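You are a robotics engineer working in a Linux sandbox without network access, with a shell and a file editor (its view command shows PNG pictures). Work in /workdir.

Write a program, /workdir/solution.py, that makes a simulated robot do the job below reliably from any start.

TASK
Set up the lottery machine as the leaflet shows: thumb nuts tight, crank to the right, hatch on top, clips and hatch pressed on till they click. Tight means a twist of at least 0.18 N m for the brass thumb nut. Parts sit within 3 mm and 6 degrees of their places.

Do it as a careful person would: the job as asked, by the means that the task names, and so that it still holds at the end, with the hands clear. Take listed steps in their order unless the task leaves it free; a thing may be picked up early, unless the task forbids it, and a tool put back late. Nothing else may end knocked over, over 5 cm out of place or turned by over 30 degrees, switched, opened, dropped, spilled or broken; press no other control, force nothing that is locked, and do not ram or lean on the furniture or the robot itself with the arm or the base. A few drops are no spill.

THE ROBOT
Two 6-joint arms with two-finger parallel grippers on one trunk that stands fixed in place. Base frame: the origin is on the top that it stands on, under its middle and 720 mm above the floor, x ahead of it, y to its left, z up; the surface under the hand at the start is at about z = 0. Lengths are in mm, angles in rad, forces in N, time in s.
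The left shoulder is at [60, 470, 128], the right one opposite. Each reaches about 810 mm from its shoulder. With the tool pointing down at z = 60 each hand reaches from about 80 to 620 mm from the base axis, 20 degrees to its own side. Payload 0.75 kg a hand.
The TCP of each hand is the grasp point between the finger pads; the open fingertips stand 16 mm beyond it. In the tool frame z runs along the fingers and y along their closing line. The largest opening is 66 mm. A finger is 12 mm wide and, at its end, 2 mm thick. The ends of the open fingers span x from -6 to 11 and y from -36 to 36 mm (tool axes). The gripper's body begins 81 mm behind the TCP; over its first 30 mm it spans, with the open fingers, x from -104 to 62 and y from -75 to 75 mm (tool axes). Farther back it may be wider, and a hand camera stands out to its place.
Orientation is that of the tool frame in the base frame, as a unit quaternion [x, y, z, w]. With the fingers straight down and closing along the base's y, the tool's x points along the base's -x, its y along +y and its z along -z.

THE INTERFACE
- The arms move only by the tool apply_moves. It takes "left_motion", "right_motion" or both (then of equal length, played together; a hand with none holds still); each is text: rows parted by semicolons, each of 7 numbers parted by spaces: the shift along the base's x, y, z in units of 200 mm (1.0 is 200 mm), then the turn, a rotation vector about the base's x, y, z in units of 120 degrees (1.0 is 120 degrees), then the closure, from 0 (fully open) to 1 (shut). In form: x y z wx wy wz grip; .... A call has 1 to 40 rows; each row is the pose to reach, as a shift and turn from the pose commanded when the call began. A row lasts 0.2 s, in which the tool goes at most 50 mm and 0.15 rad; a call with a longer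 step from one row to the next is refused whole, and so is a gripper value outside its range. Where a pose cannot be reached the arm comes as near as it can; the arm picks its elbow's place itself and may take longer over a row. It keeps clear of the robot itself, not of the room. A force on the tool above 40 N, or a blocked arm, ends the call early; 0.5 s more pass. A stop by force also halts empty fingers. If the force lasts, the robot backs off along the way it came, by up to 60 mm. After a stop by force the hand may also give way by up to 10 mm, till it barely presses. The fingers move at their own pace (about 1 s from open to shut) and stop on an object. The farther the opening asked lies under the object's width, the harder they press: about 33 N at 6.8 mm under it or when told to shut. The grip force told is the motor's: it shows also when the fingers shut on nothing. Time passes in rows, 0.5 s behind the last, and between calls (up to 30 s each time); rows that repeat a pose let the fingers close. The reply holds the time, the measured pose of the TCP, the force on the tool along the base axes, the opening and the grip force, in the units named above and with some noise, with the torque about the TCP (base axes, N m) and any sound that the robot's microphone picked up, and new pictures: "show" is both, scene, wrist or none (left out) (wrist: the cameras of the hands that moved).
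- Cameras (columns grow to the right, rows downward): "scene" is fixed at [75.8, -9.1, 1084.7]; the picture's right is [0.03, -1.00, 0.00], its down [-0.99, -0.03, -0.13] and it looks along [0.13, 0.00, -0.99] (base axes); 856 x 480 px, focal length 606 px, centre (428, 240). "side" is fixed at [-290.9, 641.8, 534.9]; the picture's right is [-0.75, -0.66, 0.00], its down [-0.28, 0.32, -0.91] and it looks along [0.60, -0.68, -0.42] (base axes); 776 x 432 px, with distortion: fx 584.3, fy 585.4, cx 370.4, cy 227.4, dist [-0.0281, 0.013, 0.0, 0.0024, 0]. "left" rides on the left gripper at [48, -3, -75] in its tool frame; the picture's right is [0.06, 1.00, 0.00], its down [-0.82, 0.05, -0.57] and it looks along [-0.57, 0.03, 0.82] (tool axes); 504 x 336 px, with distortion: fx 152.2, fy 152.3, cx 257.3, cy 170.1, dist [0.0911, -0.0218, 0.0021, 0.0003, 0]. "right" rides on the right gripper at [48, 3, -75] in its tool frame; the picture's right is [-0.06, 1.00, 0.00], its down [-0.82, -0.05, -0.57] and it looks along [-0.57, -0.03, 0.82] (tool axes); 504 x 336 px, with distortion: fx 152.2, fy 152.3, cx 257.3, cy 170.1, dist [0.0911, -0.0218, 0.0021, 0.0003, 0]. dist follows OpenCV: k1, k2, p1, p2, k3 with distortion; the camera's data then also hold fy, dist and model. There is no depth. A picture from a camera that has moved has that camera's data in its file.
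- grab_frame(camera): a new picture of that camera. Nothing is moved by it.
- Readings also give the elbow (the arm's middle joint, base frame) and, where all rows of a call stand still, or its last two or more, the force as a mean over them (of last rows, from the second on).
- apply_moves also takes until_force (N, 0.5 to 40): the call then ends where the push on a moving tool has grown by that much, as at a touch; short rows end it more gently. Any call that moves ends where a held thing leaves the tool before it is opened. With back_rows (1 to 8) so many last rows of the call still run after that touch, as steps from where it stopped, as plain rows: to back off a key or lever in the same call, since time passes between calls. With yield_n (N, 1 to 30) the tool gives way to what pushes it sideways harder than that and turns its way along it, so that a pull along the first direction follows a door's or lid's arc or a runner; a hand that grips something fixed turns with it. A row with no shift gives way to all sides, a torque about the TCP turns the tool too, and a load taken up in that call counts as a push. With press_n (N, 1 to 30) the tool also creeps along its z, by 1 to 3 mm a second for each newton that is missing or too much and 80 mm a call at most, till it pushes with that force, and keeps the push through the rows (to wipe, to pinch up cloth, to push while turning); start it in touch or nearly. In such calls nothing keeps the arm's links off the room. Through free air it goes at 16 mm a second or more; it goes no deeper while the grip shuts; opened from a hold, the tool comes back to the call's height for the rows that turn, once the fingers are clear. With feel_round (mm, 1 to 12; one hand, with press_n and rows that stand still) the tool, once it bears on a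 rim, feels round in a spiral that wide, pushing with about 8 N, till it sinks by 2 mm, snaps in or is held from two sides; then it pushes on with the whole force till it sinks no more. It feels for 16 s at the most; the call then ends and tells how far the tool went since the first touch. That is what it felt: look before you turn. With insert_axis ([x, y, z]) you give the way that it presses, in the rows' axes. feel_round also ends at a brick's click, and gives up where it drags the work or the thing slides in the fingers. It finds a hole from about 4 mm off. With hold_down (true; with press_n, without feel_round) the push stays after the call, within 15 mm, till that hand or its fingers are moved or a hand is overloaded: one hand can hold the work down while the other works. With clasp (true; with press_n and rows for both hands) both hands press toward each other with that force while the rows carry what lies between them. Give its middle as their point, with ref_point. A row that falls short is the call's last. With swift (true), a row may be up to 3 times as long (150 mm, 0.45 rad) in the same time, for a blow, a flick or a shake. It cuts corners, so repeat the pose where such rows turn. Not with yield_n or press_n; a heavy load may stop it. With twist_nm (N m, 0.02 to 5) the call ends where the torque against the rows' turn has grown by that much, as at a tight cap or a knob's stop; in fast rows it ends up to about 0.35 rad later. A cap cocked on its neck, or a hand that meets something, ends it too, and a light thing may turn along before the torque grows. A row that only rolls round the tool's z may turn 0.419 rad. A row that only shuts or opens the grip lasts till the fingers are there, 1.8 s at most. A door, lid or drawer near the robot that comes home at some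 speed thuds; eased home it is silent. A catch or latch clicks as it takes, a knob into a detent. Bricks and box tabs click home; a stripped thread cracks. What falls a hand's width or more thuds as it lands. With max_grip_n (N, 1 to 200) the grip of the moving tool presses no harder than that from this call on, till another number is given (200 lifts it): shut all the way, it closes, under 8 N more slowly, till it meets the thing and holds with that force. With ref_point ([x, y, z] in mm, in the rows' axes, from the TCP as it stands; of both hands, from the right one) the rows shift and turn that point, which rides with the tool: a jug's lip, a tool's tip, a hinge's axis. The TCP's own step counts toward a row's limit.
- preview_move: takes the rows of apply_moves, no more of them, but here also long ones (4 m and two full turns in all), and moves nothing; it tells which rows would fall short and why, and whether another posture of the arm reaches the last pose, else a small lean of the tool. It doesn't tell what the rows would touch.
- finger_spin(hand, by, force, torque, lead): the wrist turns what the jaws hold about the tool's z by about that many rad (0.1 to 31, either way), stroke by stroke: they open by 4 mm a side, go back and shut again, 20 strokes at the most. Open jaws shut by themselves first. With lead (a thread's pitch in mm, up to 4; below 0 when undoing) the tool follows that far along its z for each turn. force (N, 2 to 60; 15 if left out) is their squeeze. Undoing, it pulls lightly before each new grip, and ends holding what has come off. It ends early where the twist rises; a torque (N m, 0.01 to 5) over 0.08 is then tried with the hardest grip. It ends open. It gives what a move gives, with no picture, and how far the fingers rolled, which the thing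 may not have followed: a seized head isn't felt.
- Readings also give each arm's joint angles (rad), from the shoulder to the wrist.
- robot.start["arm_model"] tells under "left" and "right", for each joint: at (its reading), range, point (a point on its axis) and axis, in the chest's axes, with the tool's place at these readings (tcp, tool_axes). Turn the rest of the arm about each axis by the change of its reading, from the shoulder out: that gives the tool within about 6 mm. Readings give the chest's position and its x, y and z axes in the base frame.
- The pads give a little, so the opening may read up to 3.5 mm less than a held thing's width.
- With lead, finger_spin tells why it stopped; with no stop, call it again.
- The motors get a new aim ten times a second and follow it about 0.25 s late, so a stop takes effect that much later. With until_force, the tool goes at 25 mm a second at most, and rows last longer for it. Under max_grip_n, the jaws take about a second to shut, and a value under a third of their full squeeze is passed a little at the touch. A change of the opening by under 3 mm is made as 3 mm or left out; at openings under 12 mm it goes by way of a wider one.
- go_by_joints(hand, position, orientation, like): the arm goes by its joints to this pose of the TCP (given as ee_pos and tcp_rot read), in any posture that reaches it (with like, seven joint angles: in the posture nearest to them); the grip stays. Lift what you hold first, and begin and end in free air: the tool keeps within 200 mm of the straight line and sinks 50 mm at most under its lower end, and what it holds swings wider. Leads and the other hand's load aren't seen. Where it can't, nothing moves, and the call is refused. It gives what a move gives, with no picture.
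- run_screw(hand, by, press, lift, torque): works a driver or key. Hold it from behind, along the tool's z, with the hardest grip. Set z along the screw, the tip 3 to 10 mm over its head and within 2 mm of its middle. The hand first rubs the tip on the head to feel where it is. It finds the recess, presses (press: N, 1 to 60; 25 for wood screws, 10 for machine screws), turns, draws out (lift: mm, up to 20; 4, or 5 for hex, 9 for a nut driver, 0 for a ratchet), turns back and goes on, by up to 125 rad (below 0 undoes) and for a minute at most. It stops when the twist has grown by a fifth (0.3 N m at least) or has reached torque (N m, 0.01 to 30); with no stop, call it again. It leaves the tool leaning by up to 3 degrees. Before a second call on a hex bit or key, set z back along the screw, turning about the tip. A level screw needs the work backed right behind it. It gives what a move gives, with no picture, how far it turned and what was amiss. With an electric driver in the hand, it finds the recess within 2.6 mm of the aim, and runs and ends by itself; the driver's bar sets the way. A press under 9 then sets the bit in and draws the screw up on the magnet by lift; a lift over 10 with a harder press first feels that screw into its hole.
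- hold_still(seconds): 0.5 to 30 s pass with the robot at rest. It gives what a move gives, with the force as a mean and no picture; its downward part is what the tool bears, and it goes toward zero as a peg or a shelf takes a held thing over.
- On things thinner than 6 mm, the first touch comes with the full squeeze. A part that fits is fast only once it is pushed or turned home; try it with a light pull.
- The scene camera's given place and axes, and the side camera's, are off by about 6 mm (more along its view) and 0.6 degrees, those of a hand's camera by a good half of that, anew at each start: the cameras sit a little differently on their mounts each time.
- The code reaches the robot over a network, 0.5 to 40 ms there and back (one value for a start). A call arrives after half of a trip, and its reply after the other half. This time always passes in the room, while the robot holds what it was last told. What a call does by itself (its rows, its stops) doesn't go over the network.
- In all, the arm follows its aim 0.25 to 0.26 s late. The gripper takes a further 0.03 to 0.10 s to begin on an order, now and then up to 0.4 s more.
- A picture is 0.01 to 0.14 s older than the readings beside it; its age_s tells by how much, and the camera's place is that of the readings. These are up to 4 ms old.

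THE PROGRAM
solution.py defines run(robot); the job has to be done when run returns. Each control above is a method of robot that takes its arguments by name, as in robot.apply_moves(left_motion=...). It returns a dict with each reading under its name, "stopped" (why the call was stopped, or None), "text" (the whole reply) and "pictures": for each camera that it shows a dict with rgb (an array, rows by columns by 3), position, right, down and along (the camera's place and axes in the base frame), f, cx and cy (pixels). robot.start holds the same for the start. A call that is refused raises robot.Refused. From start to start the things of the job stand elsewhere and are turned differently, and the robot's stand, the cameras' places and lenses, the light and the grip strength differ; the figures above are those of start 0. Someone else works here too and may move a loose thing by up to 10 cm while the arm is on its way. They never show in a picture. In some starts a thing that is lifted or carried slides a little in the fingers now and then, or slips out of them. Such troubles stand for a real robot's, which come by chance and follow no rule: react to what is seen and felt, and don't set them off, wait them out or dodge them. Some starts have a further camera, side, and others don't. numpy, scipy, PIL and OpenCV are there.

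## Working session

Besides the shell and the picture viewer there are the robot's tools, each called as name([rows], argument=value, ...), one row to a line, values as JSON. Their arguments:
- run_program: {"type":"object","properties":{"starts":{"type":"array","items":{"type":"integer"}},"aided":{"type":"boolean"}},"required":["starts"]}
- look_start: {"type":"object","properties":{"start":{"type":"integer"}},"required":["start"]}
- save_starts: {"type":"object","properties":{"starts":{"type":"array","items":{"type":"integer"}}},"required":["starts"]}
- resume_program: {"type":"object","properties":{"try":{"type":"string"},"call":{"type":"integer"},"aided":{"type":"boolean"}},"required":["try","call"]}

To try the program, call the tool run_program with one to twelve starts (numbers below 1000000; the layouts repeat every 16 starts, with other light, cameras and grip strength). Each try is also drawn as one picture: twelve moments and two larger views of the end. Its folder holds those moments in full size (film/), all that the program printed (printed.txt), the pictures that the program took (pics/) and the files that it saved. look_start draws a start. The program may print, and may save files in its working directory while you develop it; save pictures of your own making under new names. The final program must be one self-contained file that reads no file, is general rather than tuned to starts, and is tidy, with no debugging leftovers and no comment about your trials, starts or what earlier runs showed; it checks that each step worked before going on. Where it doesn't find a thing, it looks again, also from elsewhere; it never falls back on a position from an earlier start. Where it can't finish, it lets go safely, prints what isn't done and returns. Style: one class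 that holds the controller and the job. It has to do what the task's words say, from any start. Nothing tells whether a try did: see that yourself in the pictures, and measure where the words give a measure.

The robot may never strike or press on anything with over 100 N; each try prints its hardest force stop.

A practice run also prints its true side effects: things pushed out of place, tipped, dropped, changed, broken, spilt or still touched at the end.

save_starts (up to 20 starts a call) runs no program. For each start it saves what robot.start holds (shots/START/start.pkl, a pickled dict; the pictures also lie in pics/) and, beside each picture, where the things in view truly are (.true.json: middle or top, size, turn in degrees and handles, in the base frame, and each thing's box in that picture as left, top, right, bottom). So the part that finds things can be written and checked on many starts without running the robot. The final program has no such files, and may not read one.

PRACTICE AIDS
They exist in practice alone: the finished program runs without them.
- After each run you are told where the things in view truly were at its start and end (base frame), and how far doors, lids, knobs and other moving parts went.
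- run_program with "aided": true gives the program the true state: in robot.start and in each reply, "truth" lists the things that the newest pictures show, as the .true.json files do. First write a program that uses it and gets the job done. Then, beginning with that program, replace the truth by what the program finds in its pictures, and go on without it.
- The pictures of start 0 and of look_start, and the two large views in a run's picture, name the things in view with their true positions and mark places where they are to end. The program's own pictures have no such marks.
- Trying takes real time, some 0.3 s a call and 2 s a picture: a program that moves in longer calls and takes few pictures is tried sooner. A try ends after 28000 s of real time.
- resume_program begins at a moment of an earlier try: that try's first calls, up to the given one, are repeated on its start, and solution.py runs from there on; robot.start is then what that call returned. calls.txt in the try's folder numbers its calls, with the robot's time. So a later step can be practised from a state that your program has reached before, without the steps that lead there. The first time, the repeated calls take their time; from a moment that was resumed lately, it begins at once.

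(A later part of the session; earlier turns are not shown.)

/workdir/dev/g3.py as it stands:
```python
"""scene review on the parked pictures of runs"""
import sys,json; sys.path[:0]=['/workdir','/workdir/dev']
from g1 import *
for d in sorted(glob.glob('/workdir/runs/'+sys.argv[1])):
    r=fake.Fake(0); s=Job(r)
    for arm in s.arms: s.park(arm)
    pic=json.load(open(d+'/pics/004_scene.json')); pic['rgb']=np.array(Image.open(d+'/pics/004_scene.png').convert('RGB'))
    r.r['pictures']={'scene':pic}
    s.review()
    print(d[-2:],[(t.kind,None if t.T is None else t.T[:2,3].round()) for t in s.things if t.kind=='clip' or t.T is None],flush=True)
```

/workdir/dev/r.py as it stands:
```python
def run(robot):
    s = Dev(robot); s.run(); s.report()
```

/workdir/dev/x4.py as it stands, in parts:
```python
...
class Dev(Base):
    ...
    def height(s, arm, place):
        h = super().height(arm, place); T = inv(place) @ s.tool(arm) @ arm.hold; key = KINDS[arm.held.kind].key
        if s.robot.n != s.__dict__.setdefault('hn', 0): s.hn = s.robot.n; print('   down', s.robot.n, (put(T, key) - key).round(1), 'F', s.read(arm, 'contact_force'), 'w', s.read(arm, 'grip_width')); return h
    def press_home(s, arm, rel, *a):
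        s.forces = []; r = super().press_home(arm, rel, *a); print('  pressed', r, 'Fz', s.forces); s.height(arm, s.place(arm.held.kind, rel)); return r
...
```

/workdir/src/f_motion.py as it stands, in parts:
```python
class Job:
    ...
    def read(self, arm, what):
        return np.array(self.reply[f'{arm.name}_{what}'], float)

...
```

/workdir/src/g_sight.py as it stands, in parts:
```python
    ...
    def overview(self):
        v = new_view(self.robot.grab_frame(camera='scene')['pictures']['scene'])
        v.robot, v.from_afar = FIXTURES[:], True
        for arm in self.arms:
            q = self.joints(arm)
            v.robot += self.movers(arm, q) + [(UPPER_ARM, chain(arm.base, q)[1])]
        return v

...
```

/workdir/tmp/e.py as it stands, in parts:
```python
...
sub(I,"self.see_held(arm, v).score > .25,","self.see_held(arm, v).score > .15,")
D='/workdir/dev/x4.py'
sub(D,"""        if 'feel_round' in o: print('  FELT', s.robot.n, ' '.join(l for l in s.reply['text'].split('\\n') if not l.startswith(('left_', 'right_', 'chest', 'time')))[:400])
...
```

View /workdir/tmp/m.png

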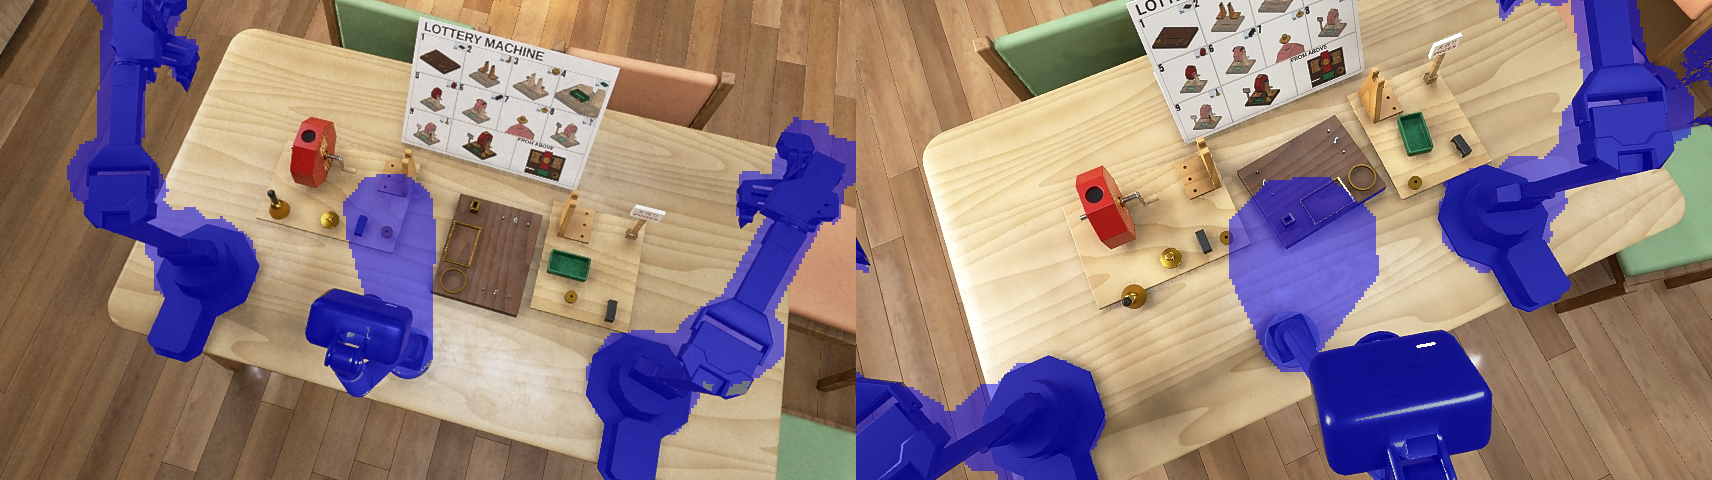

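```bash
cd /workdir; sed -i 's/v.robot, v.from_afar = FIXTURES\[:\], True/v.robot, v.from_afar = FIXTURES[1:], True/' src/g_sight.py; ./mk dev/x4.py dev/r.py; cd tmp; python3 ../dev/g3.py '031_start7[89]'
```

```text
78 [('clip', array([ 190., -387.])), ('clip', array([237., 174.]))]
79 [('clip', array([ 225., -486.])), ('clip', array([249.,  74.]))]
```

run_program(starts=[80,83,84,86,87,89,90,91,92,93,94,95], aided=true)

```text
start 80: the program crashed; ended at 964 s after 458 calls; force stops 0; side effects: drum clip0 is still touched; picture: runs/033_start80/film.png
truly, at the start (base frame, mm): lottery plinth middle [291.0, -60.0, 23.0], turned -93.0 degrees; drum upright middle [380.0, 138.0, 71.0], turned 90.0 degrees; drum upright middle [380.0, -278.0, 71.0], turned -90.0 degrees; red lottery drum middle [362.0, 299.0, 78.0], turned -90.0 degrees; green ball dish middle [253.0, -286.0, 19.0], turned -85.0 degrees; prize sign middle [385.0, -400.0, 78.0], turned -90.0 degrees; brass hand bell middle [186.0, 322.0, 51.0], turned 81.0 degrees; brass thumb nut middle [245.0, 120.0, 17.0], turned -90.0 degrees; black axle clip middle [245.0, 180.0, 18.0], turned -90.0 degrees; brass thumb nut middle [185.0, -253.0, 17.0], turned -35.0 degrees; black axle clip middle [200.0, -385.0, 18.0], turned -90.0 degrees; gold drum hatch middle [240.0, 250.0, 22.0], turned -90.0 degrees; large lottery parts board middle [320.0, 255.0, 4.0], turned -90.0 degrees; lottery machine leaflet middle [571.0, -92.0, 133.0], turned -94.0 degrees; small lottery parts board middle [295.0, -325.0, 15.0], turned -90.0 degrees
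truly, at the end (base frame, mm): lottery plinth middle [291.0, -60.0, 23.0], turned -94.0 degrees; drum upright middle [336.0, 6.0, 85.0], turned 86.0 degrees; drum upright middle [327.0, -130.0, 85.0], turned -94.0 degrees; red lottery drum middle [330.0, -84.0, 134.0], turned -94.0 degrees; green ball dish middle [233.0, -56.0, 33.0], turned -94.0 degrees; prize sign middle [385.0, -400.0, 78.0], turned -90.0 degrees; brass hand bell middle [186.0, 322.0, 51.0], turned 81.0 degrees; brass thumb nut middle [336.0, 23.0, 40.0], turned 28.0 degrees; black axle clip middle [334.0, -22.0, 151.0], turned 86.0 degrees; brass thumb nut middle [326.0, -149.0, 39.0], turned -27.0 degrees; black axle clip middle [200.0, -385.0, 18.0], turned -90.0 degrees; gold drum hatch middle [240.0, 250.0, 22.0], turned -90.0 degrees; lottery machine leaflet middle [571.0, -92.0, 133.0], turned -94.0 degrees; large lottery parts board middle [320.0, 255.0, 4.0], turned -90.0 degrees; small lottery parts board middle [295.0, -325.0, 15.0], turned -90.0 degrees
Traceback (most recent call last):
  File "solution.py", line 2015, in run
    s = Dev(robot); s.run(); s.report()
                    ~~~~~^^
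  File "solution.py", line 1877, in run
    while work and self.persist(*work[0]):
                   ~~~~~~~~~~~~^^^^^^^^^^
  File "solution.py", line 2008, in persist
    r = super().persist(name, work); s.done += 1; s.save(name + (' done' if r else ' FAILED')); return r
  File "solution.py", line 1851, in persist
    work()
    ~~~~^^
  File "solution.py", line 1864, in step
    self.mount(name, rel)
    ~~~~~~~~~~^^^^^^^^^^^
  File "solution.py", line 1672, in mount
    self.set_in(arm, rel)
    ~~~~~~~~~~~^^^^^^^^^^
  File "solution.py", line 1634, in set_in
    if self.lower(arm, rel, way, aside) and (name not in SNAPS or self.press_home(arm, rel, way, aside)):
                                                                  ~~~~~~~~~~~~~~~^^^^^^^^^^^^^^^^^^^^^^
  File "solution.py", line 1983, in press_home
    s.forces = []; r = super().press_home(arm, rel, *a); print('  pressed', r, 'Fz', s.forces); s.height(arm, s.place(arm.held.kind, rel)); return r
                       ~~~~~~~~~~~~~~~~~~^^^^^^^^^^^^^^
  File "solution.py", line 1617, in press_home
    while not self.clicked and up > -12 and self.height(arm, place) < up + 1.5:
                                            ^^^^^^^^^^^^^^^^^^^^^^^^^^^^^^^^^^
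TypeError: '<' not supported between instances of 'NoneType' and 'float'

start 83: the program crashed; ended at 966 s after 453 calls; force stops 0; side effects: drum clip0 is still touched; picture: runs/033_start83/film.png
truly, at the start (base frame, mm): lottery plinth middle [267.0, -60.0, 23.0], turned -103.0 degrees; drum upright middle [367.0, 147.0, 71.0], turned 91.0 degrees; drum upright middle [380.0, -278.0, 71.0], turned -90.0 degrees; red lottery drum middle [347.0, 307.0, 78.0], turned -89.0 degrees; green ball dish middle [275.0, -280.0, 19.0], turned -90.0 degrees; prize sign middle [385.0, -400.0, 78.0], turned -90.0 degrees; brass hand bell middle [228.0, 386.0, 55.0], turned 118.0 degrees; brass thumb nut middle [233.0, 127.0, 17.0], turned -89.0 degrees; black axle clip middle [232.0, 187.0, 18.0], turned -89.0 degrees; brass thumb nut middle [180.0, -253.0, 17.0], turned -77.0 degrees; black axle clip middle [200.0, -385.0, 18.0], turned -90.0 degrees; gold drum hatch middle [226.0, 257.0, 22.0], turned -89.0 degrees; lottery machine leaflet middle [558.0, -47.0, 133.0], turned -90.0 degrees; large lottery parts board middle [306.0, 263.0, 4.0], turned -89.0 degrees; small lottery parts board middle [295.0, -325.0, 15.0], turned -90.0 degrees
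truly, at the end (base frame, mm): lottery plinth middle [265.0, -57.0, 23.0], turned -105.0 degrees; drum upright middle [322.0, -1.0, 85.0], turned 75.0 degrees; drum upright middle [286.0, -132.0, 85.0], turned -105.0 degrees; red lottery drum middle [299.0, -88.0, 134.0], turned -105.0 degrees; green ball dish middle [210.0, -41.0, 33.0], turned -105.0 degrees; prize sign middle [385.0, -400.0, 78.0], turned -90.0 degrees; brass hand bell middle [228.0, 386.0, 55.0], turned 118.0 degrees; brass thumb nut middle [326.0, 16.0, 40.0], turned -49.0 degrees; black axle clip middle [314.0, -28.0, 151.0], turned 75.0 degrees; brass thumb nut middle [281.0, -150.0, 39.0], turned -87.0 degrees; black axle clip middle [200.0, -385.0, 18.0], turned -90.0 degrees; gold drum hatch middle [226.0, 257.0, 22.0], turned -89.0 degrees; lottery machine leaflet middle [558.0, -47.0, 133.0], turned -90.0 degrees; large lottery parts board middle [306.0, 263.0, 4.0], turned -89.0 degrees; small lottery parts board middle [295.0, -325.0, 15.0], turned -90.0 degrees
Traceback (most recent call last):
  File "solution.py", line 2015, in run
    s = Dev(robot); s.run(); s.report()
                    ~~~~~^^
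  File "solution.py", line 1877, in run
    while work and self.persist(*work[0]):
                   ~~~~~~~~~~~~^^^^^^^^^^
  File "solution.py", line 2008, in persist
    r = super().persist(name, work); s.done += 1; s.save(name + (' done' if r else ' FAILED')); return r
  File "solution.py", line 1851, in persist
    work()
    ~~~~^^
  File "solution.py", line 1864, in step
    self.mount(name, rel)
    ~~~~~~~~~~^^^^^^^^^^^
  File "solution.py", line 1672, in mount
    self.set_in(arm, rel)
    ~~~~~~~~~~~^^^^^^^^^^
  File "solution.py", line 1634, in set_in
    if self.lower(arm, rel, way, aside) and (name not in SNAPS or self.press_home(arm, rel, way, aside)):
                                                                  ~~~~~~~~~~~~~~~^^^^^^^^^^^^^^^^^^^^^^
  File "solution.py", line 1983, in press_home
    s.forces = []; r = super().press_home(arm, rel, *a); print('  pressed', r, 'Fz', s.forces); s.height(arm, s.place(arm.held.kind, rel)); return r
                       ~~~~~~~~~~~~~~~~~~^^^^^^^^^^^^^^
  File "solution.py", line 1617, in press_home
    while not self.clicked and up > -12 and self.height(arm, place) < up + 1.5:
                                            ^^^^^^^^^^^^^^^^^^^^^^^^^^^^^^^^^^
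TypeError: '<' not supported between instances of 'NoneType' and 'float'

start 84: the program crashed; ended at 909 s after 435 calls; force stops 1, the hardest at 40 N; side effects: drum is still touched; picture: runs/033_start84/film.png
truly, at the start (base frame, mm): lottery plinth middle [294.0, -61.0, 23.0], turned -92.0 degrees; drum upright middle [380.0, 138.0, 71.0], turned 90.0 degrees; drum upright middle [380.0, -278.0, 71.0], turned -90.0 degrees; red lottery drum middle [362.0, 299.0, 78.0], turned -90.0 degrees; green ball dish middle [292.0, -286.0, 19.0], turned 94.0 degrees; prize sign middle [385.0, -400.0, 78.0], turned -90.0 degrees; brass hand bell middle [187.0, 335.0, 52.0], turned 136.0 degrees; brass thumb nut middle [245.0, 120.0, 17.0], turned -90.0 degrees; black axle clip middle [245.0, 180.0, 18.0], turned -90.0 degrees; brass thumb nut middle [195.0, -295.0, 17.0], turned -90.0 degrees; black axle clip middle [200.0, -385.0, 18.0], turned -90.0 degrees; gold drum hatch middle [240.0, 250.0, 22.0], turned -90.0 degrees; large lottery parts board middle [320.0, 255.0, 4.0], turned -90.0 degrees; lottery machine leaflet middle [555.0, -50.0, 133.0], turned -90.0 degrees; small lottery parts board middle [295.0, -325.0, 15.0], turned -90.0 degrees
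truly, at the end (base frame, mm): lottery plinth middle [295.0, -62.0, 23.0], turned -93.0 degrees; drum upright middle [340.0, 3.0, 84.0], turned 87.0 degrees; drum upright middle [331.0, -132.0, 85.0], turned -94.0 degrees; red lottery drum middle [332.0, -83.0, 154.0], turned -97.0 degrees; green ball dish middle [238.0, -58.0, 33.0], turned 87.0 degrees; prize sign middle [385.0, -400.0, 78.0], turned -90.0 degrees; brass hand bell middle [186.0, 331.0, 51.0], turned 137.0 degrees; brass thumb nut middle [341.0, 21.0, 38.0], turned -153.0 degrees; black axle clip middle [245.0, 180.0, 18.0], turned -90.0 degrees; brass thumb nut middle [330.0, -151.0, 39.0], turned -68.0 degrees; black axle clip middle [200.0, -385.0, 18.0], turned -90.0 degrees; gold drum hatch middle [240.0, 250.0, 22.0], turned -90.0 degrees; lottery machine leaflet middle [555.0, -50.0, 133.0], turned -90.0 degrees; small lottery parts board middle [295.0, -325.0, 15.0], turned -90.0 degrees; large lottery parts board middle [320.0, 255.0, 4.0], turned -90.0 degrees
Traceback (most recent call last):
  File "solution.py", line 2015, in run
    s = Dev(robot); s.run(); s.report()
                    ~~~~~^^
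  File "solution.py", line 1877, in run
    while work and self.persist(*work[0]):
                   ~~~~~~~~~~~~^^^^^^^^^^
  File "solution.py", line 2008, in persist
    r = super().persist(name, work); s.done += 1; s.save(name + (' done' if r else ' FAILED')); return r
  File "solution.py", line 1851, in persist
    work()
    ~~~~^^
  File "solution.py", line 1864, in step
    self.mount(name, rel)
    ~~~~~~~~~~^^^^^^^^^^^
  File "solution.py", line 1672, in mount
    self.set_in(arm, rel)
    ~~~~~~~~~~~^^^^^^^^^^
  File "solution.py", line 1634, in set_in
    if self.lower(arm, rel, way, aside) and (name not in SNAPS or self.press_home(arm, rel, way, aside)):
       ~~~~~~~~~~^^^^^^^^^^^^^^^^^^^^^^
  File "solution.py", line 1607, in lower
    if arm.held.kind not in SNAPS and abs(self.height(arm, place) - part.lift) < 3.5:
                                          ~~~~~~~~~~~~~~~~~~~~~~~~^~~~~~~~~~~
TypeError: unsupported operand type(s) for -: 'NoneType' and 'int'

start 86: the program crashed; ended at 401 s after 82 calls; force stops 0; side effects: drum post0 is still touched; picture: runs/033_start86/film.png
truly, at the start (base frame, mm): lottery plinth middle [283.0, -159.0, 23.0], turned -95.0 degrees; drum upright middle [380.0, 38.0, 71.0], turned 90.0 degrees; drum upright middle [380.0, -378.0, 71.0], turned -90.0 degrees; red lottery drum middle [362.0, 199.0, 78.0], turned -90.0 degrees; green ball dish middle [277.0, -399.0, 19.0], turned 119.0 degrees; prize sign middle [385.0, -500.0, 78.0], turned -90.0 degrees; brass hand bell middle [147.0, 261.0, 47.0], turned 125.0 degrees; brass thumb nut middle [245.0, 20.0, 17.0], turned -90.0 degrees; black axle clip middle [245.0, 80.0, 18.0], turned -90.0 degrees; brass thumb nut middle [195.0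, -395.0, 17.0], turned -90.0 degrees; black axle clip middle [226.0, -496.0, 18.0], turned 79.0 degrees; gold drum hatch middle [227.0, 130.0, 22.0], turned 91.0 degrees; large lottery parts board middle [320.0, 155.0, 4.0], turned -90.0 degrees; lottery machine leaflet middle [573.0, -235.0, 133.0], turned -90.0 degrees; small lottery parts board middle [295.0, -425.0, 15.0], turned -90.0 degrees
truly, at the end (base frame, mm): lottery plinth middle [283.0, -159.0, 23.0], turned -95.0 degrees; drum upright middle [329.0, -96.0, 85.0], turned 85.0 degrees; drum upright middle [380.0, -378.0, 71.0], turned -90.0 degrees; red lottery drum middle [362.0, 199.0, 78.0], turned -90.0 degrees; green ball dish middle [277.0, -399.0, 19.0], turned 119.0 degrees; prize sign middle [385.0, -500.0, 78.0], turned -90.0 degrees; brass hand bell middle [147.0, 261.0, 47.0], turned 125.0 degrees; brass thumb nut middle [245.0, 20.0, 17.0], turned -90.0 degrees; black axle clip middle [245.0, 80.0, 18.0], turned -90.0 degrees; brass thumb nut middle [195.0, -395.0, 17.0], turned -90.0 degrees; black axle clip middle [226.0, -496.0, 18.0], turned 79.0 degrees; gold drum hatch middle [227.0, 130.0, 22.0], turned 91.0 degrees; lottery machine leaflet middle [573.0, -235.0, 133.0], turned -90.0 degrees; large lottery parts board middle [320.0, 155.0, 4.0], turned -90.0 degrees; small lottery parts board middle [295.0, -425.0, 15.0], turned -90.0 degrees
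Traceback (most recent call last):
  File "solution.py", line 2015, in run
    s = Dev(robot); s.run(); s.report()
                    ~~~~~^^
  File "solution.py", line 1877, in run
    while work and self.persist(*work[0]):
                   ~~~~~~~~~~~~^^^^^^^^^^
  File "solution.py", line 2008, in persist
    r = super().persist(name, work); s.done += 1; s.save(name + (' done' if r else ' FAILED')); return r
  File "solution.py", line 1851, in persist
    work()
    ~~~~^^
  File "solution.py", line 1864, in step
    self.mount(name, rel)
    ~~~~~~~~~~^^^^^^^^^^^
  File "solution.py", line 1672, in mount
    self.set_in(arm, rel)
    ~~~~~~~~~~~^^^^^^^^^^
  File "solution.py", line 1634, in set_in
    if self.lower(arm, rel, way, aside) and (name not in SNAPS or self.press_home(arm, rel, way, aside)):
       ~~~~~~~~~~^^^^^^^^^^^^^^^^^^^^^^
  File "solution.py", line 1607, in lower
    if arm.held.kind not in SNAPS and abs(self.height(arm, place) - part.lift) < 3.5:
                                          ~~~~~~~~~~~~~~~~~~~~~~~~^~~~~~~~~~~
TypeError: unsupported operand type(s) for -: 'NoneType' and 'int'

start 87: the program crashed; ended at 1195 s after 582 calls; force stops 0; side effects: drum dish is still touched; picture: runs/033_start87/film.png
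truly, at the start (base frame, mm): lottery plinth middle [271.0, 43.0, 23.0], turned -96.0 degrees; drum upright middle [380.0, 238.0, 71.0], turned 90.0 degrees; drum upright middle [380.0, -178.0, 71.0], turned -90.0 degrees; red lottery drum middle [362.0, 399.0, 78.0], turned -90.0 degrees; green ball dish middle [275.0, -180.0, 19.0], turned -90.0 degrees; prize sign middle [385.0, -300.0, 78.0], turned -90.0 degrees; brass hand bell middle [43.0, 311.0, 47.0], turned -75.0 degrees; brass thumb nut middle [245.0, 220.0, 17.0], turned -90.0 degrees; black axle clip middle [245.0, 280.0, 18.0], turned -90.0 degrees; brass thumb nut middle [195.0, -195.0, 17.0], turned -90.0 degrees; black axle clip middle [124.0, -212.0, 10.0], turned -73.0 degrees; gold drum hatch middle [240.0, 350.0, 22.0], turned -90.0 degrees; large lottery parts board middle [320.0, 355.0, 4.0], turned -90.0 degrees; small lottery parts board middle [295.0, -225.0, 15.0], turned -90.0 degrees
truly, at the end (base frame, mm): lottery plinth middle [269.0, 47.0, 23.0], turned -99.0 degrees; drum upright middle [319.0, 108.0, 84.0], turned 81.0 degrees; drum upright middle [299.0, -25.0, 85.0], turned -99.0 degrees; red lottery drum middle [382.0, 560.0, 70.0], turned 7.0 degrees; green ball dish middle [212.0, 56.0, 33.0], turned 81.0 degrees; prize sign middle [385.0, -300.0, 78.0], turned -90.0 degrees; brass hand bell middle [43.0, 311.0, 47.0], turned -75.0 degrees; brass thumb nut middle [322.0, 126.0, 38.0], turned -160.0 degrees; black axle clip middle [245.0, 280.0, 18.0], turned -90.0 degrees; brass thumb nut middle [295.0, -44.0, 39.0], turned 107.0 degrees; black axle clip middle [124.0, -212.0, 10.0], turned -73.0 degrees; gold drum hatch middle [240.0, 350.0, 22.0], turned -90.0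 degrees; small lottery parts board middle [295.0, -225.0, 15.0], turned -90.0 degrees; large lottery parts board middle [320.0, 355.0, 4.0], turned -90.0 degrees; lottery machine leaflet middle [555.0, 50.0, 133.0], turned -90.0 degrees
Traceback (most recent call last):
  File "solution.py", line 2015, in run
    s = Dev(robot); s.run(); s.report()
                    ~~~~~^^
  File "solution.py", line 1877, in run
    while work and self.persist(*work[0]):
                   ~~~~~~~~~~~~^^^^^^^^^^
  File "solution.py", line 2008, in persist
    r = super().persist(name, work); s.done += 1; s.save(name + (' done' if r else ' FAILED')); return r
  File "solution.py", line 1851, in persist
    work()
    ~~~~^^
  File "solution.py", line 1864, in step
    self.mount(name, rel)
    ~~~~~~~~~~^^^^^^^^^^^
  File "solution.py", line 1672, in mount
    self.set_in(arm, rel)
    ~~~~~~~~~~~^^^^^^^^^^
  File "solution.py", line 1634, in set_in
    if self.lower(arm, rel, way, aside) and (name not in SNAPS or self.press_home(arm, rel, way, aside)):
       ~~~~~~~~~~^^^^^^^^^^^^^^^^^^^^^^
  File "solution.py", line 1607, in lower
    if arm.held.kind not in SNAPS and abs(self.height(arm, place) - part.lift) < 3.5:
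                                          ~~~~~~~~~~~~~~~~~~~~~~~~^~~~~~~~~~~
TypeError: unsupported operand type(s) for -: 'NoneType' and 'int'

start 89: the program crashed; ended at 270 s after 113 calls; force stops 0; side effects: drum post0 is still touched; drum nut0 is still touched; picture: runs/033_start89/film.png
truly, at the start (base frame, mm): lottery plinth middle [276.0, -66.0, 23.0], turned -86.0 degrees; drum upright middle [380.0, 138.0, 71.0], turned 90.0 degrees; drum upright middle [380.0, -278.0, 71.0], turned -90.0 degrees; red lottery drum middle [362.0, 299.0, 78.0], turned -90.0 degrees; green ball dish middle [275.0, -280.0, 19.0], turned -90.0 degrees; prize sign middle [385.0, -400.0, 78.0], turned -90.0 degrees; brass hand bell middle [220.0, 377.0, 55.0], turned 71.0 degrees; brass thumb nut middle [245.0, 120.0, 17.0], turned -90.0 degrees; black axle clip middle [245.0, 180.0, 18.0], turned -90.0 degrees; brass thumb nut middle [204.0, -303.0, 17.0], turned -135.0 degrees; black axle clip middle [200.0, -385.0, 18.0], turned -90.0 degrees; gold drum hatch middle [229.0, 225.0, 22.0], turned -8.0 degrees; lottery machine leaflet middle [567.0, -57.0, 133.0], turned -90.0 degrees; large lottery parts board middle [320.0, 255.0, 4.0], turned -90.0 degrees; small lottery parts board middle [295.0, -325.0, 15.0], turned -90.0 degrees
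truly, at the end (base frame, mm): lottery plinth middle [276.0, -66.0, 23.0], turned -86.0 degrees; drum upright middle [312.0, 4.0, 85.0], turned 94.0 degrees; drum upright middle [321.0, -131.0, 85.0], turned -86.0 degrees; red lottery drum middle [362.0, 299.0, 78.0], turned -90.0 degrees; green ball dish middle [275.0, -280.0, 19.0], turned -90.0 degrees; prize sign middle [385.0, -400.0, 78.0], turned -90.0 degrees; brass hand bell middle [220.0, 377.0, 55.0], turned 71.0 degrees; brass thumb nut middle [311.0, 22.0, 49.0], turned -108.0 degrees; black axle clip middle [245.0, 180.0, 18.0], turned -90.0 degrees; brass thumb nut middle [204.0, -303.0, 17.0], turned -135.0 degrees; black axle clip middle [200.0, -385.0, 18.0], turned -90.0 degrees; gold drum hatch middle [229.0, 225.0, 22.0], turned -8.0 degrees; large lottery parts board middle [320.0, 255.0, 4.0], turned -90.0 degrees; lottery machine leaflet middle [567.0, -57.0, 133.0], turned -90.0 degrees; small lottery parts board middle [295.0, -325.0, 15.0], turned -90.0 degrees
Traceback (most recent call last):
  File "solution.py", line 2015, in run
    s = Dev(robot); s.run(); s.report()
                    ~~~~~^^
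  File "solution.py", line 1877, in run
    while work and self.persist(*work[0]):
                   ~~~~~~~~~~~~^^^^^^^^^^
  File "solution.py", line 2008, in persist
    r = super().persist(name, work); s.done += 1; s.save(name + (' done' if r else ' FAILED')); return r
  File "solution.py", line 1851, in persist
    work()
    ~~~~^^
  File "solution.py", line 1864, in step
    self.mount(name, rel)
    ~~~~~~~~~~^^^^^^^^^^^
  File "solution.py", line 1672, in mount
    self.set_in(arm, rel)
    ~~~~~~~~~~~^^^^^^^^^^
  File "solution.py", line 1634, in set_in
    if self.lower(arm, rel, way, aside) and (name not in SNAPS or self.press_home(arm, rel, way, aside)):
       ~~~~~~~~~~^^^^^^^^^^^^^^^^^^^^^^
  File "solution.py", line 1607, in lower
    if arm.held.kind not in SNAPS and abs(self.height(arm, place) - part.lift) < 3.5:
                                          ~~~~~~~~~~~~~~~~~~~~~~~~^~~~~~~~~~~
TypeError: unsupported operand type(s) for -: 'NoneType' and 'int'

start 90: the program crashed; ended at 642 s after 331 calls; force stops 0; side effects: drum nut1 is still touched; picture: runs/033_start90/film.png
truly, at the start (base frame, mm): lottery plinth middle [294.0, 4.0, 23.0], turned -91.0 degrees; drum upright middle [380.0, 188.0, 71.0], turned 90.0 degrees; drum upright middle [380.0, -228.0, 71.0], turned -90.0 degrees; red lottery drum middle [362.0, 349.0, 78.0], turned -90.0 degrees; green ball dish middle [257.0, -178.0, 19.0], turned -161.0 degrees; prize sign middle [385.0, -350.0, 78.0], turned -90.0 degrees; brass hand bell middle [186.0, 425.0, 51.0], turned -128.0 degrees; brass thumb nut middle [231.0, 185.0, 17.0], turned -52.0 degrees; black axle clip middle [245.0, 230.0, 18.0], turned -90.0 degrees; brass thumb nut middle [195.0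, -245.0, 17.0], turned -90.0 degrees; black axle clip middle [200.0, -335.0, 18.0], turned -90.0 degrees; gold drum hatch middle [240.0, 300.0, 22.0], turned -90.0 degrees; large lottery parts board middle [320.0, 305.0, 4.0], turned -90.0 degrees; small lottery parts board middle [295.0, -275.0, 15.0], turned -90.0 degrees; lottery machine leaflet middle [555.0, 0.0, 133.0], turned -90.0 degrees
truly, at the end (base frame, mm): lottery plinth middle [296.0, 1.0, 23.0], turned -91.0 degrees; drum upright middle [338.0, 68.0, 84.0], turned 89.0 degrees; drum upright middle [335.0, -68.0, 85.0], turned -92.0 degrees; red lottery drum middle [362.0, 349.0, 78.0], turned -90.0 degrees; green ball dish middle [257.0, -178.0, 19.0], turned -161.0 degrees; prize sign middle [385.0, -350.0, 78.0], turned -90.0 degrees; brass hand bell middle [186.0, 425.0, 51.0], turned -128.0 degrees; brass thumb nut middle [338.0, 86.0, 38.0], turned -103.0 degrees; black axle clip middle [245.0, 230.0, 18.0], turned -90.0 degrees; brass thumb nut middle [332.0, -84.0, 51.0], turned -71.0 degrees; black axle clip middle [200.0, -335.0, 18.0], turned -90.0 degrees; gold drum hatch middle [240.0, 300.0, 22.0], turned -90.0 degrees; small lottery parts board middle [295.0, -275.0, 15.0], turned -90.0 degrees; lottery machine leaflet middle [555.0, 0.0, 133.0], turned -90.0 degrees; large lottery parts board middle [320.0, 305.0, 4.0], turned -90.0 degrees
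Traceback (most recent call last):
  File "solution.py", line 2015, in run
    s = Dev(robot); s.run(); s.report()
                    ~~~~~^^
  File "solution.py", line 1877, in run
    while work and self.persist(*work[0]):
                   ~~~~~~~~~~~~^^^^^^^^^^
  File "solution.py", line 2008, in persist
    r = super().persist(name, work); s.done += 1; s.save(name + (' done' if r else ' FAILED')); return r
  File "solution.py", line 1851, in persist
    work()
    ~~~~^^
  File "solution.py", line 1864, in step
    self.mount(name, rel)
    ~~~~~~~~~~^^^^^^^^^^^
  File "solution.py", line 1672, in mount
    self.set_in(arm, rel)
    ~~~~~~~~~~~^^^^^^^^^^
  File "solution.py", line 1634, in set_in
    if self.lower(arm, rel, way, aside) and (name not in SNAPS or self.press_home(arm, rel, way, aside)):
       ~~~~~~~~~~^^^^^^^^^^^^^^^^^^^^^^
  File "solution.py", line 1607, in lower
    if arm.held.kind not in SNAPS and abs(self.height(arm, place) - part.lift) < 3.5:
                                          ~~~~~~~~~~~~~~~~~~~~~~~~^~~~~~~~~~~
TypeError: unsupported operand type(s) for -: 'NoneType' and 'int'

start 91: the program crashed; ended at 292 s after 112 calls; force stops 0; side effects: drum post0 is still touched; drum nut0 is still touched; picture: runs/033_start91/film.png
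truly, at the start (base frame, mm): lottery plinth middle [278.0, -52.0, 23.0], turned -95.0 degrees; drum upright middle [380.0, 138.0, 71.0], turned 90.0 degrees; drum upright middle [380.0, -278.0, 71.0], turned -90.0 degrees; red lottery drum middle [362.0, 299.0, 78.0], turned -90.0 degrees; green ball dish middle [275.0, -280.0, 19.0], turned -90.0 degrees; prize sign middle [385.0, -400.0, 78.0], turned -90.0 degrees; brass hand bell middle [34.0, 279.0, 47.0], turned 133.0 degrees; brass thumb nut middle [245.0, 120.0, 17.0], turned -90.0 degrees; black axle clip middle [245.0, 180.0, 18.0], turned -90.0 degrees; brass thumb nut middle [195.0, -295.0, 17.0], turned -90.0 degrees; black axle clip middle [112.0, -320.0, 10.0], turned -136.0 degrees; gold drum hatch middle [240.0, 250.0, 22.0], turned -90.0 degrees; large lottery parts board middle [320.0, 255.0, 4.0], turned -90.0 degrees; lottery machine leaflet middle [555.0, -50.0, 133.0], turned -90.0 degrees; small lottery parts board middle [295.0, -325.0, 15.0], turned -90.0 degrees
truly, at the end (base frame, mm): lottery plinth middle [278.0, -52.0, 23.0], turned -95.0 degrees; drum upright middle [324.0, 12.0, 85.0], turned 85.0 degrees; drum upright middle [311.0, -124.0, 85.0], turned -95.0 degrees; red lottery drum middle [362.0, 299.0, 78.0], turned -90.0 degrees; green ball dish middle [275.0, -280.0, 19.0], turned -90.0 degrees; prize sign middle [385.0, -400.0, 78.0], turned -90.0 degrees; brass hand bell middle [34.0, 279.0, 47.0], turned 133.0 degrees; brass thumb nut middle [325.0, 30.0, 48.0], turned -115.0 degrees; black axle clip middle [245.0, 180.0, 18.0], turned -90.0 degrees; brass thumb nut middle [195.0, -295.0, 17.0], turned -90.0 degrees; black axle clip middle [112.0, -320.0, 10.0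], turned -136.0 degrees; gold drum hatch middle [240.0, 250.0, 22.0], turned -90.0 degrees; large lottery parts board middle [320.0, 255.0, 4.0], turned -90.0 degrees; lottery machine leaflet middle [555.0, -50.0, 133.0], turned -90.0 degrees; small lottery parts board middle [295.0, -325.0, 15.0], turned -90.0 degrees
Traceback (most recent call last):
  File "solution.py", line 2015, in run
    s = Dev(robot); s.run(); s.report()
                    ~~~~~^^
  File "solution.py", line 1877, in run
    while work and self.persist(*work[0]):
                   ~~~~~~~~~~~~^^^^^^^^^^
  File "solution.py", line 2008, in persist
    r = super().persist(name, work); s.done += 1; s.save(name + (' done' if r else ' FAILED')); return r
  File "solution.py", line 1851, in persist
    work()
    ~~~~^^
  File "solution.py", line 1864, in step
    self.mount(name, rel)
    ~~~~~~~~~~^^^^^^^^^^^
  File "solution.py", line 1672, in mount
    self.set_in(arm, rel)
    ~~~~~~~~~~~^^^^^^^^^^
  File "solution.py", line 1634, in set_in
    if self.lower(arm, rel, way, aside) and (name not in SNAPS or self.press_home(arm, rel, way, aside)):
       ~~~~~~~~~~^^^^^^^^^^^^^^^^^^^^^^
  File "solution.py", line 1607, in lower
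    if arm.held.kind not in SNAPS and abs(self.height(arm, place) - part.lift) < 3.5:
                                          ~~~~~~~~~~~~~~~~~~~~~~~~^~~~~~~~~~~
TypeError: unsupported operand type(s) for -: 'NoneType' and 'int'

start 92: the program crashed; ended at 292 s after 109 calls; force stops 0; side effects: drum nut0 is still touched; picture: runs/033_start92/film.png
truly, at the start (base frame, mm): lottery plinth middle [300.0, -50.0, 23.0], turned -90.0 degrees; drum upright middle [380.0, 138.0, 71.0], turned 90.0 degrees; drum upright middle [380.0, -278.0, 71.0], turned -90.0 degrees; red lottery drum middle [362.0, 299.0, 78.0], turned -90.0 degrees; green ball dish middle [297.0, -227.0, 19.0], turned -93.0 degrees; prize sign middle [385.0, -400.0, 78.0], turned -90.0 degrees; brass hand bell middle [188.0, 321.0, 52.0], turned 17.0 degrees; brass thumb nut middle [245.0, 120.0, 17.0], turned -90.0 degrees; black axle clip middle [245.0, 180.0, 18.0], turned -90.0 degrees; brass thumb nut middle [190.0, -279.0, 17.0], turned 24.0 degrees; black axle clip middle [200.0, -385.0, 18.0], turned -90.0 degrees; gold drum hatch middle [230.0, 242.0, 22.0], turned -141.0 degrees; lottery machine leaflet middle [565.0, -76.0, 133.0], turned -92.0 degrees; large lottery parts board middle [320.0, 255.0, 4.0], turned -90.0 degrees; small lottery parts board middle [295.0, -325.0, 15.0], turned -90.0 degrees
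truly, at the end (base frame, mm): lottery plinth middle [300.0, -50.0, 23.0], turned -90.0 degrees; drum upright middle [341.0, 17.0, 85.0], turned 90.0 degrees; drum upright middle [341.0, -118.0, 85.0], turned -90.0 degrees; red lottery drum middle [362.0, 299.0, 78.0], turned -90.0 degrees; green ball dish middle [297.0, -227.0, 19.0], turned -93.0 degrees; prize sign middle [385.0, -400.0, 78.0], turned -90.0 degrees; brass hand bell middle [188.0, 321.0, 52.0], turned 17.0 degrees; brass thumb nut middle [341.0, 35.0, 50.0], turned -112.0 degrees; black axle clip middle [245.0, 180.0, 18.0], turned -90.0 degrees; brass thumb nut middle [190.0, -279.0, 17.0], turned 24.0 degrees; black axle clip middle [200.0, -385.0, 18.0], turned -90.0 degrees; gold drum hatch middle [230.0, 242.0, 22.0], turned -141.0 degrees; large lottery parts board middle [320.0, 255.0, 4.0], turned -90.0 degrees; lottery machine leaflet middle [565.0, -76.0, 133.0], turned -92.0 degrees; small lottery parts board middle [295.0, -325.0, 15.0], turned -90.0 degrees
Traceback (most recent call last):
  File "solution.py", line 2015, in run
    s = Dev(robot); s.run(); s.report()
                    ~~~~~^^
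  File "solution.py", line 1877, in run
    while work and self.persist(*work[0]):
                   ~~~~~~~~~~~~^^^^^^^^^^
  File "solution.py", line 2008, in persist
    r = super().persist(name, work); s.done += 1; s.save(name + (' done' if r else ' FAILED')); return r
  File "solution.py", line 1851, in persist
    work()
    ~~~~^^
  File "solution.py", line 1864, in step
    self.mount(name, rel)
    ~~~~~~~~~~^^^^^^^^^^^
  File "solution.py", line 1672, in mount
    self.set_in(arm, rel)
    ~~~~~~~~~~~^^^^^^^^^^
  File "solution.py", line 1634, in set_in
    if self.lower(arm, rel, way, aside) and (name not in SNAPS or self.press_home(arm, rel, way, aside)):
       ~~~~~~~~~~^^^^^^^^^^^^^^^^^^^^^^
  File "solution.py", line 1607, in lower
    if arm.held.kind not in SNAPS and abs(self.height(arm, place) - part.lift) < 3.5:
                                          ~~~~~~~~~~~~~~~~~~~~~~~~^~~~~~~~~~~
TypeError: unsupported operand type(s) for -: 'NoneType' and 'int'

start 93: the program crashed; ended at 263 s after 119 calls; force stops 0; side effects: drum nut0 is still touched; picture: runs/033_start93/film.png
truly, at the start (base frame, mm): lottery plinth middle [294.0, -50.0, 23.0], turned -89.0 degrees; drum upright middle [380.0, 138.0, 71.0], turned 90.0 degrees; drum upright middle [380.0, -278.0, 71.0], turned -90.0 degrees; red lottery drum middle [362.0, 299.0, 78.0], turned -90.0 degrees; green ball dish middle [278.0, -238.0, 19.0], turned 73.0 degrees; prize sign middle [385.0, -400.0, 78.0], turned -90.0 degrees; brass hand bell middle [210.0, 353.0, 55.0], turned -69.0 degrees; brass thumb nut middle [245.0, 120.0, 17.0], turned -90.0 degrees; black axle clip middle [245.0, 180.0, 18.0], turned -90.0 degrees; brass thumb nut middle [181.0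, -295.0, 17.0], turned -118.0 degrees; black axle clip middle [200.0, -385.0, 18.0], turned -90.0 degrees; gold drum hatch middle [240.0, 250.0, 22.0], turned -90.0 degrees; lottery machine leaflet middle [563.0, -55.0, 133.0], turned -89.0 degrees; large lottery parts board middle [320.0, 255.0, 4.0], turned -90.0 degrees; small lottery parts board middle [295.0, -325.0, 15.0], turned -90.0 degrees
truly, at the end (base frame, mm): lottery plinth middle [294.0, -50.0, 23.0], turned -89.0 degrees; drum upright middle [333.0, 18.0, 85.0], turned 91.0 degrees; drum upright middle [334.0, -118.0, 85.0], turned -89.0 degrees; red lottery drum middle [362.0, 299.0, 78.0], turned -90.0 degrees; green ball dish middle [278.0, -238.0, 19.0], turned 73.0 degrees; prize sign middle [385.0, -400.0, 78.0], turned -90.0 degrees; brass hand bell middle [210.0, 353.0, 55.0], turned -69.0 degrees; brass thumb nut middle [334.0, 36.0, 50.0], turned -112.0 degrees; black axle clip middle [245.0, 180.0, 18.0], turned -90.0 degrees; brass thumb nut middle [181.0, -295.0, 17.0], turned -118.0 degrees; black axle clip middle [200.0, -385.0, 18.0], turned -90.0 degrees; gold drum hatch middle [240.0, 250.0, 22.0], turned -90.0 degrees; large lottery parts board middle [320.0, 255.0, 4.0], turned -90.0 degrees; lottery machine leaflet middle [563.0, -55.0, 133.0], turned -89.0 degrees; small lottery parts board middle [295.0, -325.0, 15.0], turned -90.0 degrees
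Traceback (most recent call last):
  File "solution.py", line 2015, in run
    s = Dev(robot); s.run(); s.report()
                    ~~~~~^^
  File "solution.py", line 1877, in run
    while work and self.persist(*work[0]):
                   ~~~~~~~~~~~~^^^^^^^^^^
  File "solution.py", line 2008, in persist
    r = super().persist(name, work); s.done += 1; s.save(name + (' done' if r else ' FAILED')); return r
  File "solution.py", line 1851, in persist
    work()
    ~~~~^^
  File "solution.py", line 1864, in step
    self.mount(name, rel)
    ~~~~~~~~~~^^^^^^^^^^^
  File "solution.py", line 1672, in mount
    self.set_in(arm, rel)
    ~~~~~~~~~~~^^^^^^^^^^
  File "solution.py", line 1634, in set_in
    if self.lower(arm, rel, way, aside) and (name not in SNAPS or self.press_home(arm, rel, way, aside)):
       ~~~~~~~~~~^^^^^^^^^^^^^^^^^^^^^^
  File "solution.py", line 1607, in lower
    if arm.held.kind not in SNAPS and abs(self.height(arm, place) - part.lift) < 3.5:
                                          ~~~~~~~~~~~~~~~~~~~~~~~~^~~~~~~~~~~
TypeError: unsupported operand type(s) for -: 'NoneType' and 'int'

start 94: the program crashed; ended at 980 s after 487 calls; force stops 0; side effects: drum clip1 is still touched; picture: runs/033_start94/film.png
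truly, at the start (base frame, mm): lottery plinth middle [258.0, -105.0, 23.0], turned 179.0 degrees; drum upright middle [380.0, 138.0, 71.0], turned 90.0 degrees; drum upright middle [380.0, -278.0, 71.0], turned -90.0 degrees; red lottery drum middle [362.0, 299.0, 78.0], turned -90.0 degrees; green ball dish middle [275.0, -280.0, 19.0], turned -90.0 degrees; prize sign middle [385.0, -400.0, 78.0], turned -90.0 degrees; brass hand bell middle [236.0, 369.0, 55.0], turned 170.0 degrees; brass thumb nut middle [245.0, 120.0, 17.0], turned -90.0 degrees; black axle clip middle [245.0, 180.0, 18.0], turned -90.0 degrees; brass thumb nut middle [207.0, -298.0, 17.0], turned 53.0 degrees; black axle clip middle [200.0, -385.0, 18.0], turned -90.0 degrees; gold drum hatch middle [240.0, 250.0, 22.0], turned -90.0 degrees; lottery machine leaflet middle [568.0, -57.0, 133.0], turned -92.0 degrees; large lottery parts board middle [320.0, 255.0, 4.0], turned -90.0 degrees; small lottery parts board middle [295.0, -325.0, 15.0], turned -90.0 degrees
truly, at the end (base frame, mm): lottery plinth middle [259.0, -106.0, 23.0], turned 178.0 degrees; drum upright middle [190.0, -142.0, 85.0], turned 178.0 degrees; drum upright middle [325.0, -149.0, 85.0], turned -2.0 degrees; red lottery drum middle [237.0, -145.0, 134.0], turned 178.0 degrees; green ball dish middle [262.0, -47.0, 33.0], turned -3.0 degrees; prize sign middle [385.0, -400.0, 78.0], turned -90.0 degrees; brass hand bell middle [236.0, 369.0, 55.0], turned 170.0 degrees; brass thumb nut middle [172.0, -142.0, 39.0], turned 23.0 degrees; black axle clip middle [245.0, 180.0, 18.0], turned -90.0 degrees; brass thumb nut middle [344.0, -149.0, 39.0], turned -43.0 degrees; black axle clip middle [298.0, -147.0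, 151.0], turned 178.0 degrees; gold drum hatch middle [240.0, 250.0, 22.0], turned -90.0 degrees; small lottery parts board middle [295.0, -325.0, 15.0], turned -90.0 degrees; lottery machine leaflet middle [568.0, -57.0, 133.0], turned -92.0 degrees; large lottery parts board middle [320.0, 255.0, 4.0], turned -90.0 degrees
Traceback (most recent call last):
  File "solution.py", line 2015, in run
    s = Dev(robot); s.run(); s.report()
                    ~~~~~^^
  File "solution.py", line 1877, in run
    while work and self.persist(*work[0]):
                   ~~~~~~~~~~~~^^^^^^^^^^
  File "solution.py", line 2008, in persist
    r = super().persist(name, work); s.done += 1; s.save(name + (' done' if r else ' FAILED')); return r
  File "solution.py", line 1851, in persist
    work()
    ~~~~^^
  File "solution.py", line 1864, in step
    self.mount(name, rel)
    ~~~~~~~~~~^^^^^^^^^^^
  File "solution.py", line 1672, in mount
    self.set_in(arm, rel)
    ~~~~~~~~~~~^^^^^^^^^^
  File "solution.py", line 1634, in set_in
    if self.lower(arm, rel, way, aside) and (name not in SNAPS or self.press_home(arm, rel, way, aside)):
                                                                  ~~~~~~~~~~~~~~~^^^^^^^^^^^^^^^^^^^^^^
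  File "solution.py", line 1983, in press_home
    s.forces = []; r = super().press_home(arm, rel, *a); print('  pressed', r, 'Fz', s.forces); s.height(arm, s.place(arm.held.kind, rel)); return r
                       ~~~~~~~~~~~~~~~~~~^^^^^^^^^^^^^^
  File "solution.py", line 1617, in press_home
    while not self.clicked and up > -12 and self.height(arm, place) < up + 1.5:
                                            ^^^^^^^^^^^^^^^^^^^^^^^^^^^^^^^^^^
TypeError: '<' not supported between instances of 'NoneType' and 'float'

start 95: the program crashed; ended at 523 s after 244 calls; force stops 0; side effects: drum nut1 is still touched; picture: runs/033_start95/film.png
truly, at the start (base frame, mm): lottery plinth middle [278.0, -169.0, 23.0], turned -82.0 degrees; drum upright middle [380.0, 38.0, 71.0], turned 90.0 degrees; drum upright middle [380.0, -378.0, 71.0], turned -90.0 degrees; red lottery drum middle [362.0, 199.0, 78.0], turned -90.0 degrees; green ball dish middle [280.0, -406.0, 19.0], turned 169.0 degrees; prize sign middle [385.0, -500.0, 78.0], turned -90.0 degrees; brass hand bell middle [187.0, 244.0, 52.0], turned 10.0 degrees; brass thumb nut middle [233.0, 36.0, 17.0], turned -33.0 degrees; black axle clip middle [245.0, 80.0, 18.0], turned -90.0 degrees; brass thumb nut middle [184.0, -356.0, 17.0], turned -168.0 degrees; black axle clip middle [218.0, -482.0, 18.0], turned 95.0 degrees; gold drum hatch middle [240.0, 150.0, 22.0], turned -90.0 degrees; large lottery parts board middle [320.0, 155.0, 4.0], turned -90.0 degrees; lottery machine leaflet middle [558.0, -173.0, 133.0], turned -89.0 degrees; small lottery parts board middle [295.0, -425.0, 15.0], turned -90.0 degrees
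truly, at the end (base frame, mm): lottery plinth middle [275.0, -173.0, 23.0], turned -82.0 degrees; drum upright middle [305.0, -100.0, 85.0], turned 98.0 degrees; drum upright middle [324.0, -234.0, 85.0], turned -82.0 degrees; red lottery drum middle [362.0, 199.0, 78.0], turned -90.0 degrees; green ball dish middle [280.0, -406.0, 19.0], turned 169.0 degrees; prize sign middle [385.0, -500.0, 78.0], turned -90.0 degrees; brass hand bell middle [187.0, 244.0, 52.0], turned 10.0 degrees; brass thumb nut middle [302.0, -82.0, 39.0], turned -79.0 degrees; black axle clip middle [245.0, 80.0, 18.0], turned -90.0 degrees; brass thumb nut middle [327.0, -248.0, 50.0], turned -103.0 degrees; black axle clip middle [218.0, -482.0, 18.0], turned 95.0 degrees; gold drum hatch middle [240.0, 150.0, 22.0], turned -90.0 degrees; small lottery parts board middle [295.0, -425.0, 15.0], turned -90.0 degrees; lottery machine leaflet middle [558.0, -173.0, 133.0], turned -89.0 degrees; large lottery parts board middle [320.0, 155.0, 4.0], turned -90.0 degrees
Traceback (most recent call last):
  File "solution.py", line 2015, in run
    s = Dev(robot); s.run(); s.report()
                    ~~~~~^^
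  File "solution.py", line 1877, in run
    while work and self.persist(*work[0]):
                   ~~~~~~~~~~~~^^^^^^^^^^
  File "solution.py", line 2008, in persist
    r = super().persist(name, work); s.done += 1; s.save(name + (' done' if r else ' FAILED')); return r
  File "solution.py", line 1851, in persist
    work()
    ~~~~^^
  File "solution.py", line 1864, in step
    self.mount(name, rel)
    ~~~~~~~~~~^^^^^^^^^^^
  File "solution.py", line 1672, in mount
    self.set_in(arm, rel)
    ~~~~~~~~~~~^^^^^^^^^^
  File "solution.py", line 1634, in set_in
    if self.lower(arm, rel, way, aside) and (name not in SNAPS or self.press_home(arm, rel, way, aside)):
       ~~~~~~~~~~^^^^^^^^^^^^^^^^^^^^^^
  File "solution.py", line 1607, in lower
    if arm.held.kind not in SNAPS and abs(self.height(arm, place) - part.lift) < 3.5:
                                          ~~~~~~~~~~~~~~~~~~~~~~~~^~~~~~~~~~~
TypeError: unsupported operand type(s) for -: 'NoneType' and 'int'
```

```bash
cd /workdir; grep -n "s.hn" dev/x4.py | cut -c1-260; python3 - <<'E'
p='/workdir/dev/x4.py'; s=open(p).read()
s=s.replace("'w', s.read(arm, 'grip_width')); return h","'w', s.read(arm, 'grip_width'))\n        return h")
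open(p,'w').write(s)
E
./mk dev/x4.py dev/r.py; grep -n -A3 "def height" dev/x4.py | cut -c1-120; cd runs; for r in 033_start*; do echo "--- $r"; grep -E '^[a-z]+: |^Not done|stopped|thud|pop|crack|STOPOVER|SITS NOT|pressed False' $r/log.txt | sed -E "s/\[\('.*$//; s/  +/ /g" | cut -c1-130; done
```

```text
29:        if s.robot.n != s.__dict__.setdefault('hn', 0): s.hn = s.robot.n; print('   down', s.robot.n, (put(T, key) - key).round(1), 'F', s.read(arm, 'contact_force'), 'w', s.read(arm, 'grip_width')); return h
27:    def height(s, arm, place):
28-        h = super().height(arm, place); T = inv(place) @ s.tool(arm) @ arm.hold; key = KINDS[arm.held.kind].key
29-        if s.robot.n != s.__dict__.setdefault('hn', 0): s.hn = s.robot.n; print('   down', s.robot.n, (put(T, key) - 
30-        return h
--- 033_start80
--- 033_start83
--- 033_start84
 call 420 stopped: stopped in row 4 (left hand): the force on the tool passed its limit at 40 N (the readings
--- 033_start86
--- 033_start87
upright: the upright is not where it was
dish: the grip does not suit
 call 520 stopped: stopped in row 20 (right hand): the held thing left the tool; the commanded pose is now th
dish: the right hand did not get through
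 plan dish [ 416. -101. 30. 139. -115. 0.] left lean 45 cost 3.0 STOPOVER [362. 321. 51. -47. -81. -47.] 2.2s
--- 033_start89
--- 033_start90
--- 033_start91
--- 033_start92
--- 033_start93
--- 033_start94
 plan nut [249. 125. -0. 0. -0. 0.] right lean 20 cost 1.4 STOPOVER [ 381. -255. 7. 0. -0. 30.] 1.9s
--- 033_start95
```

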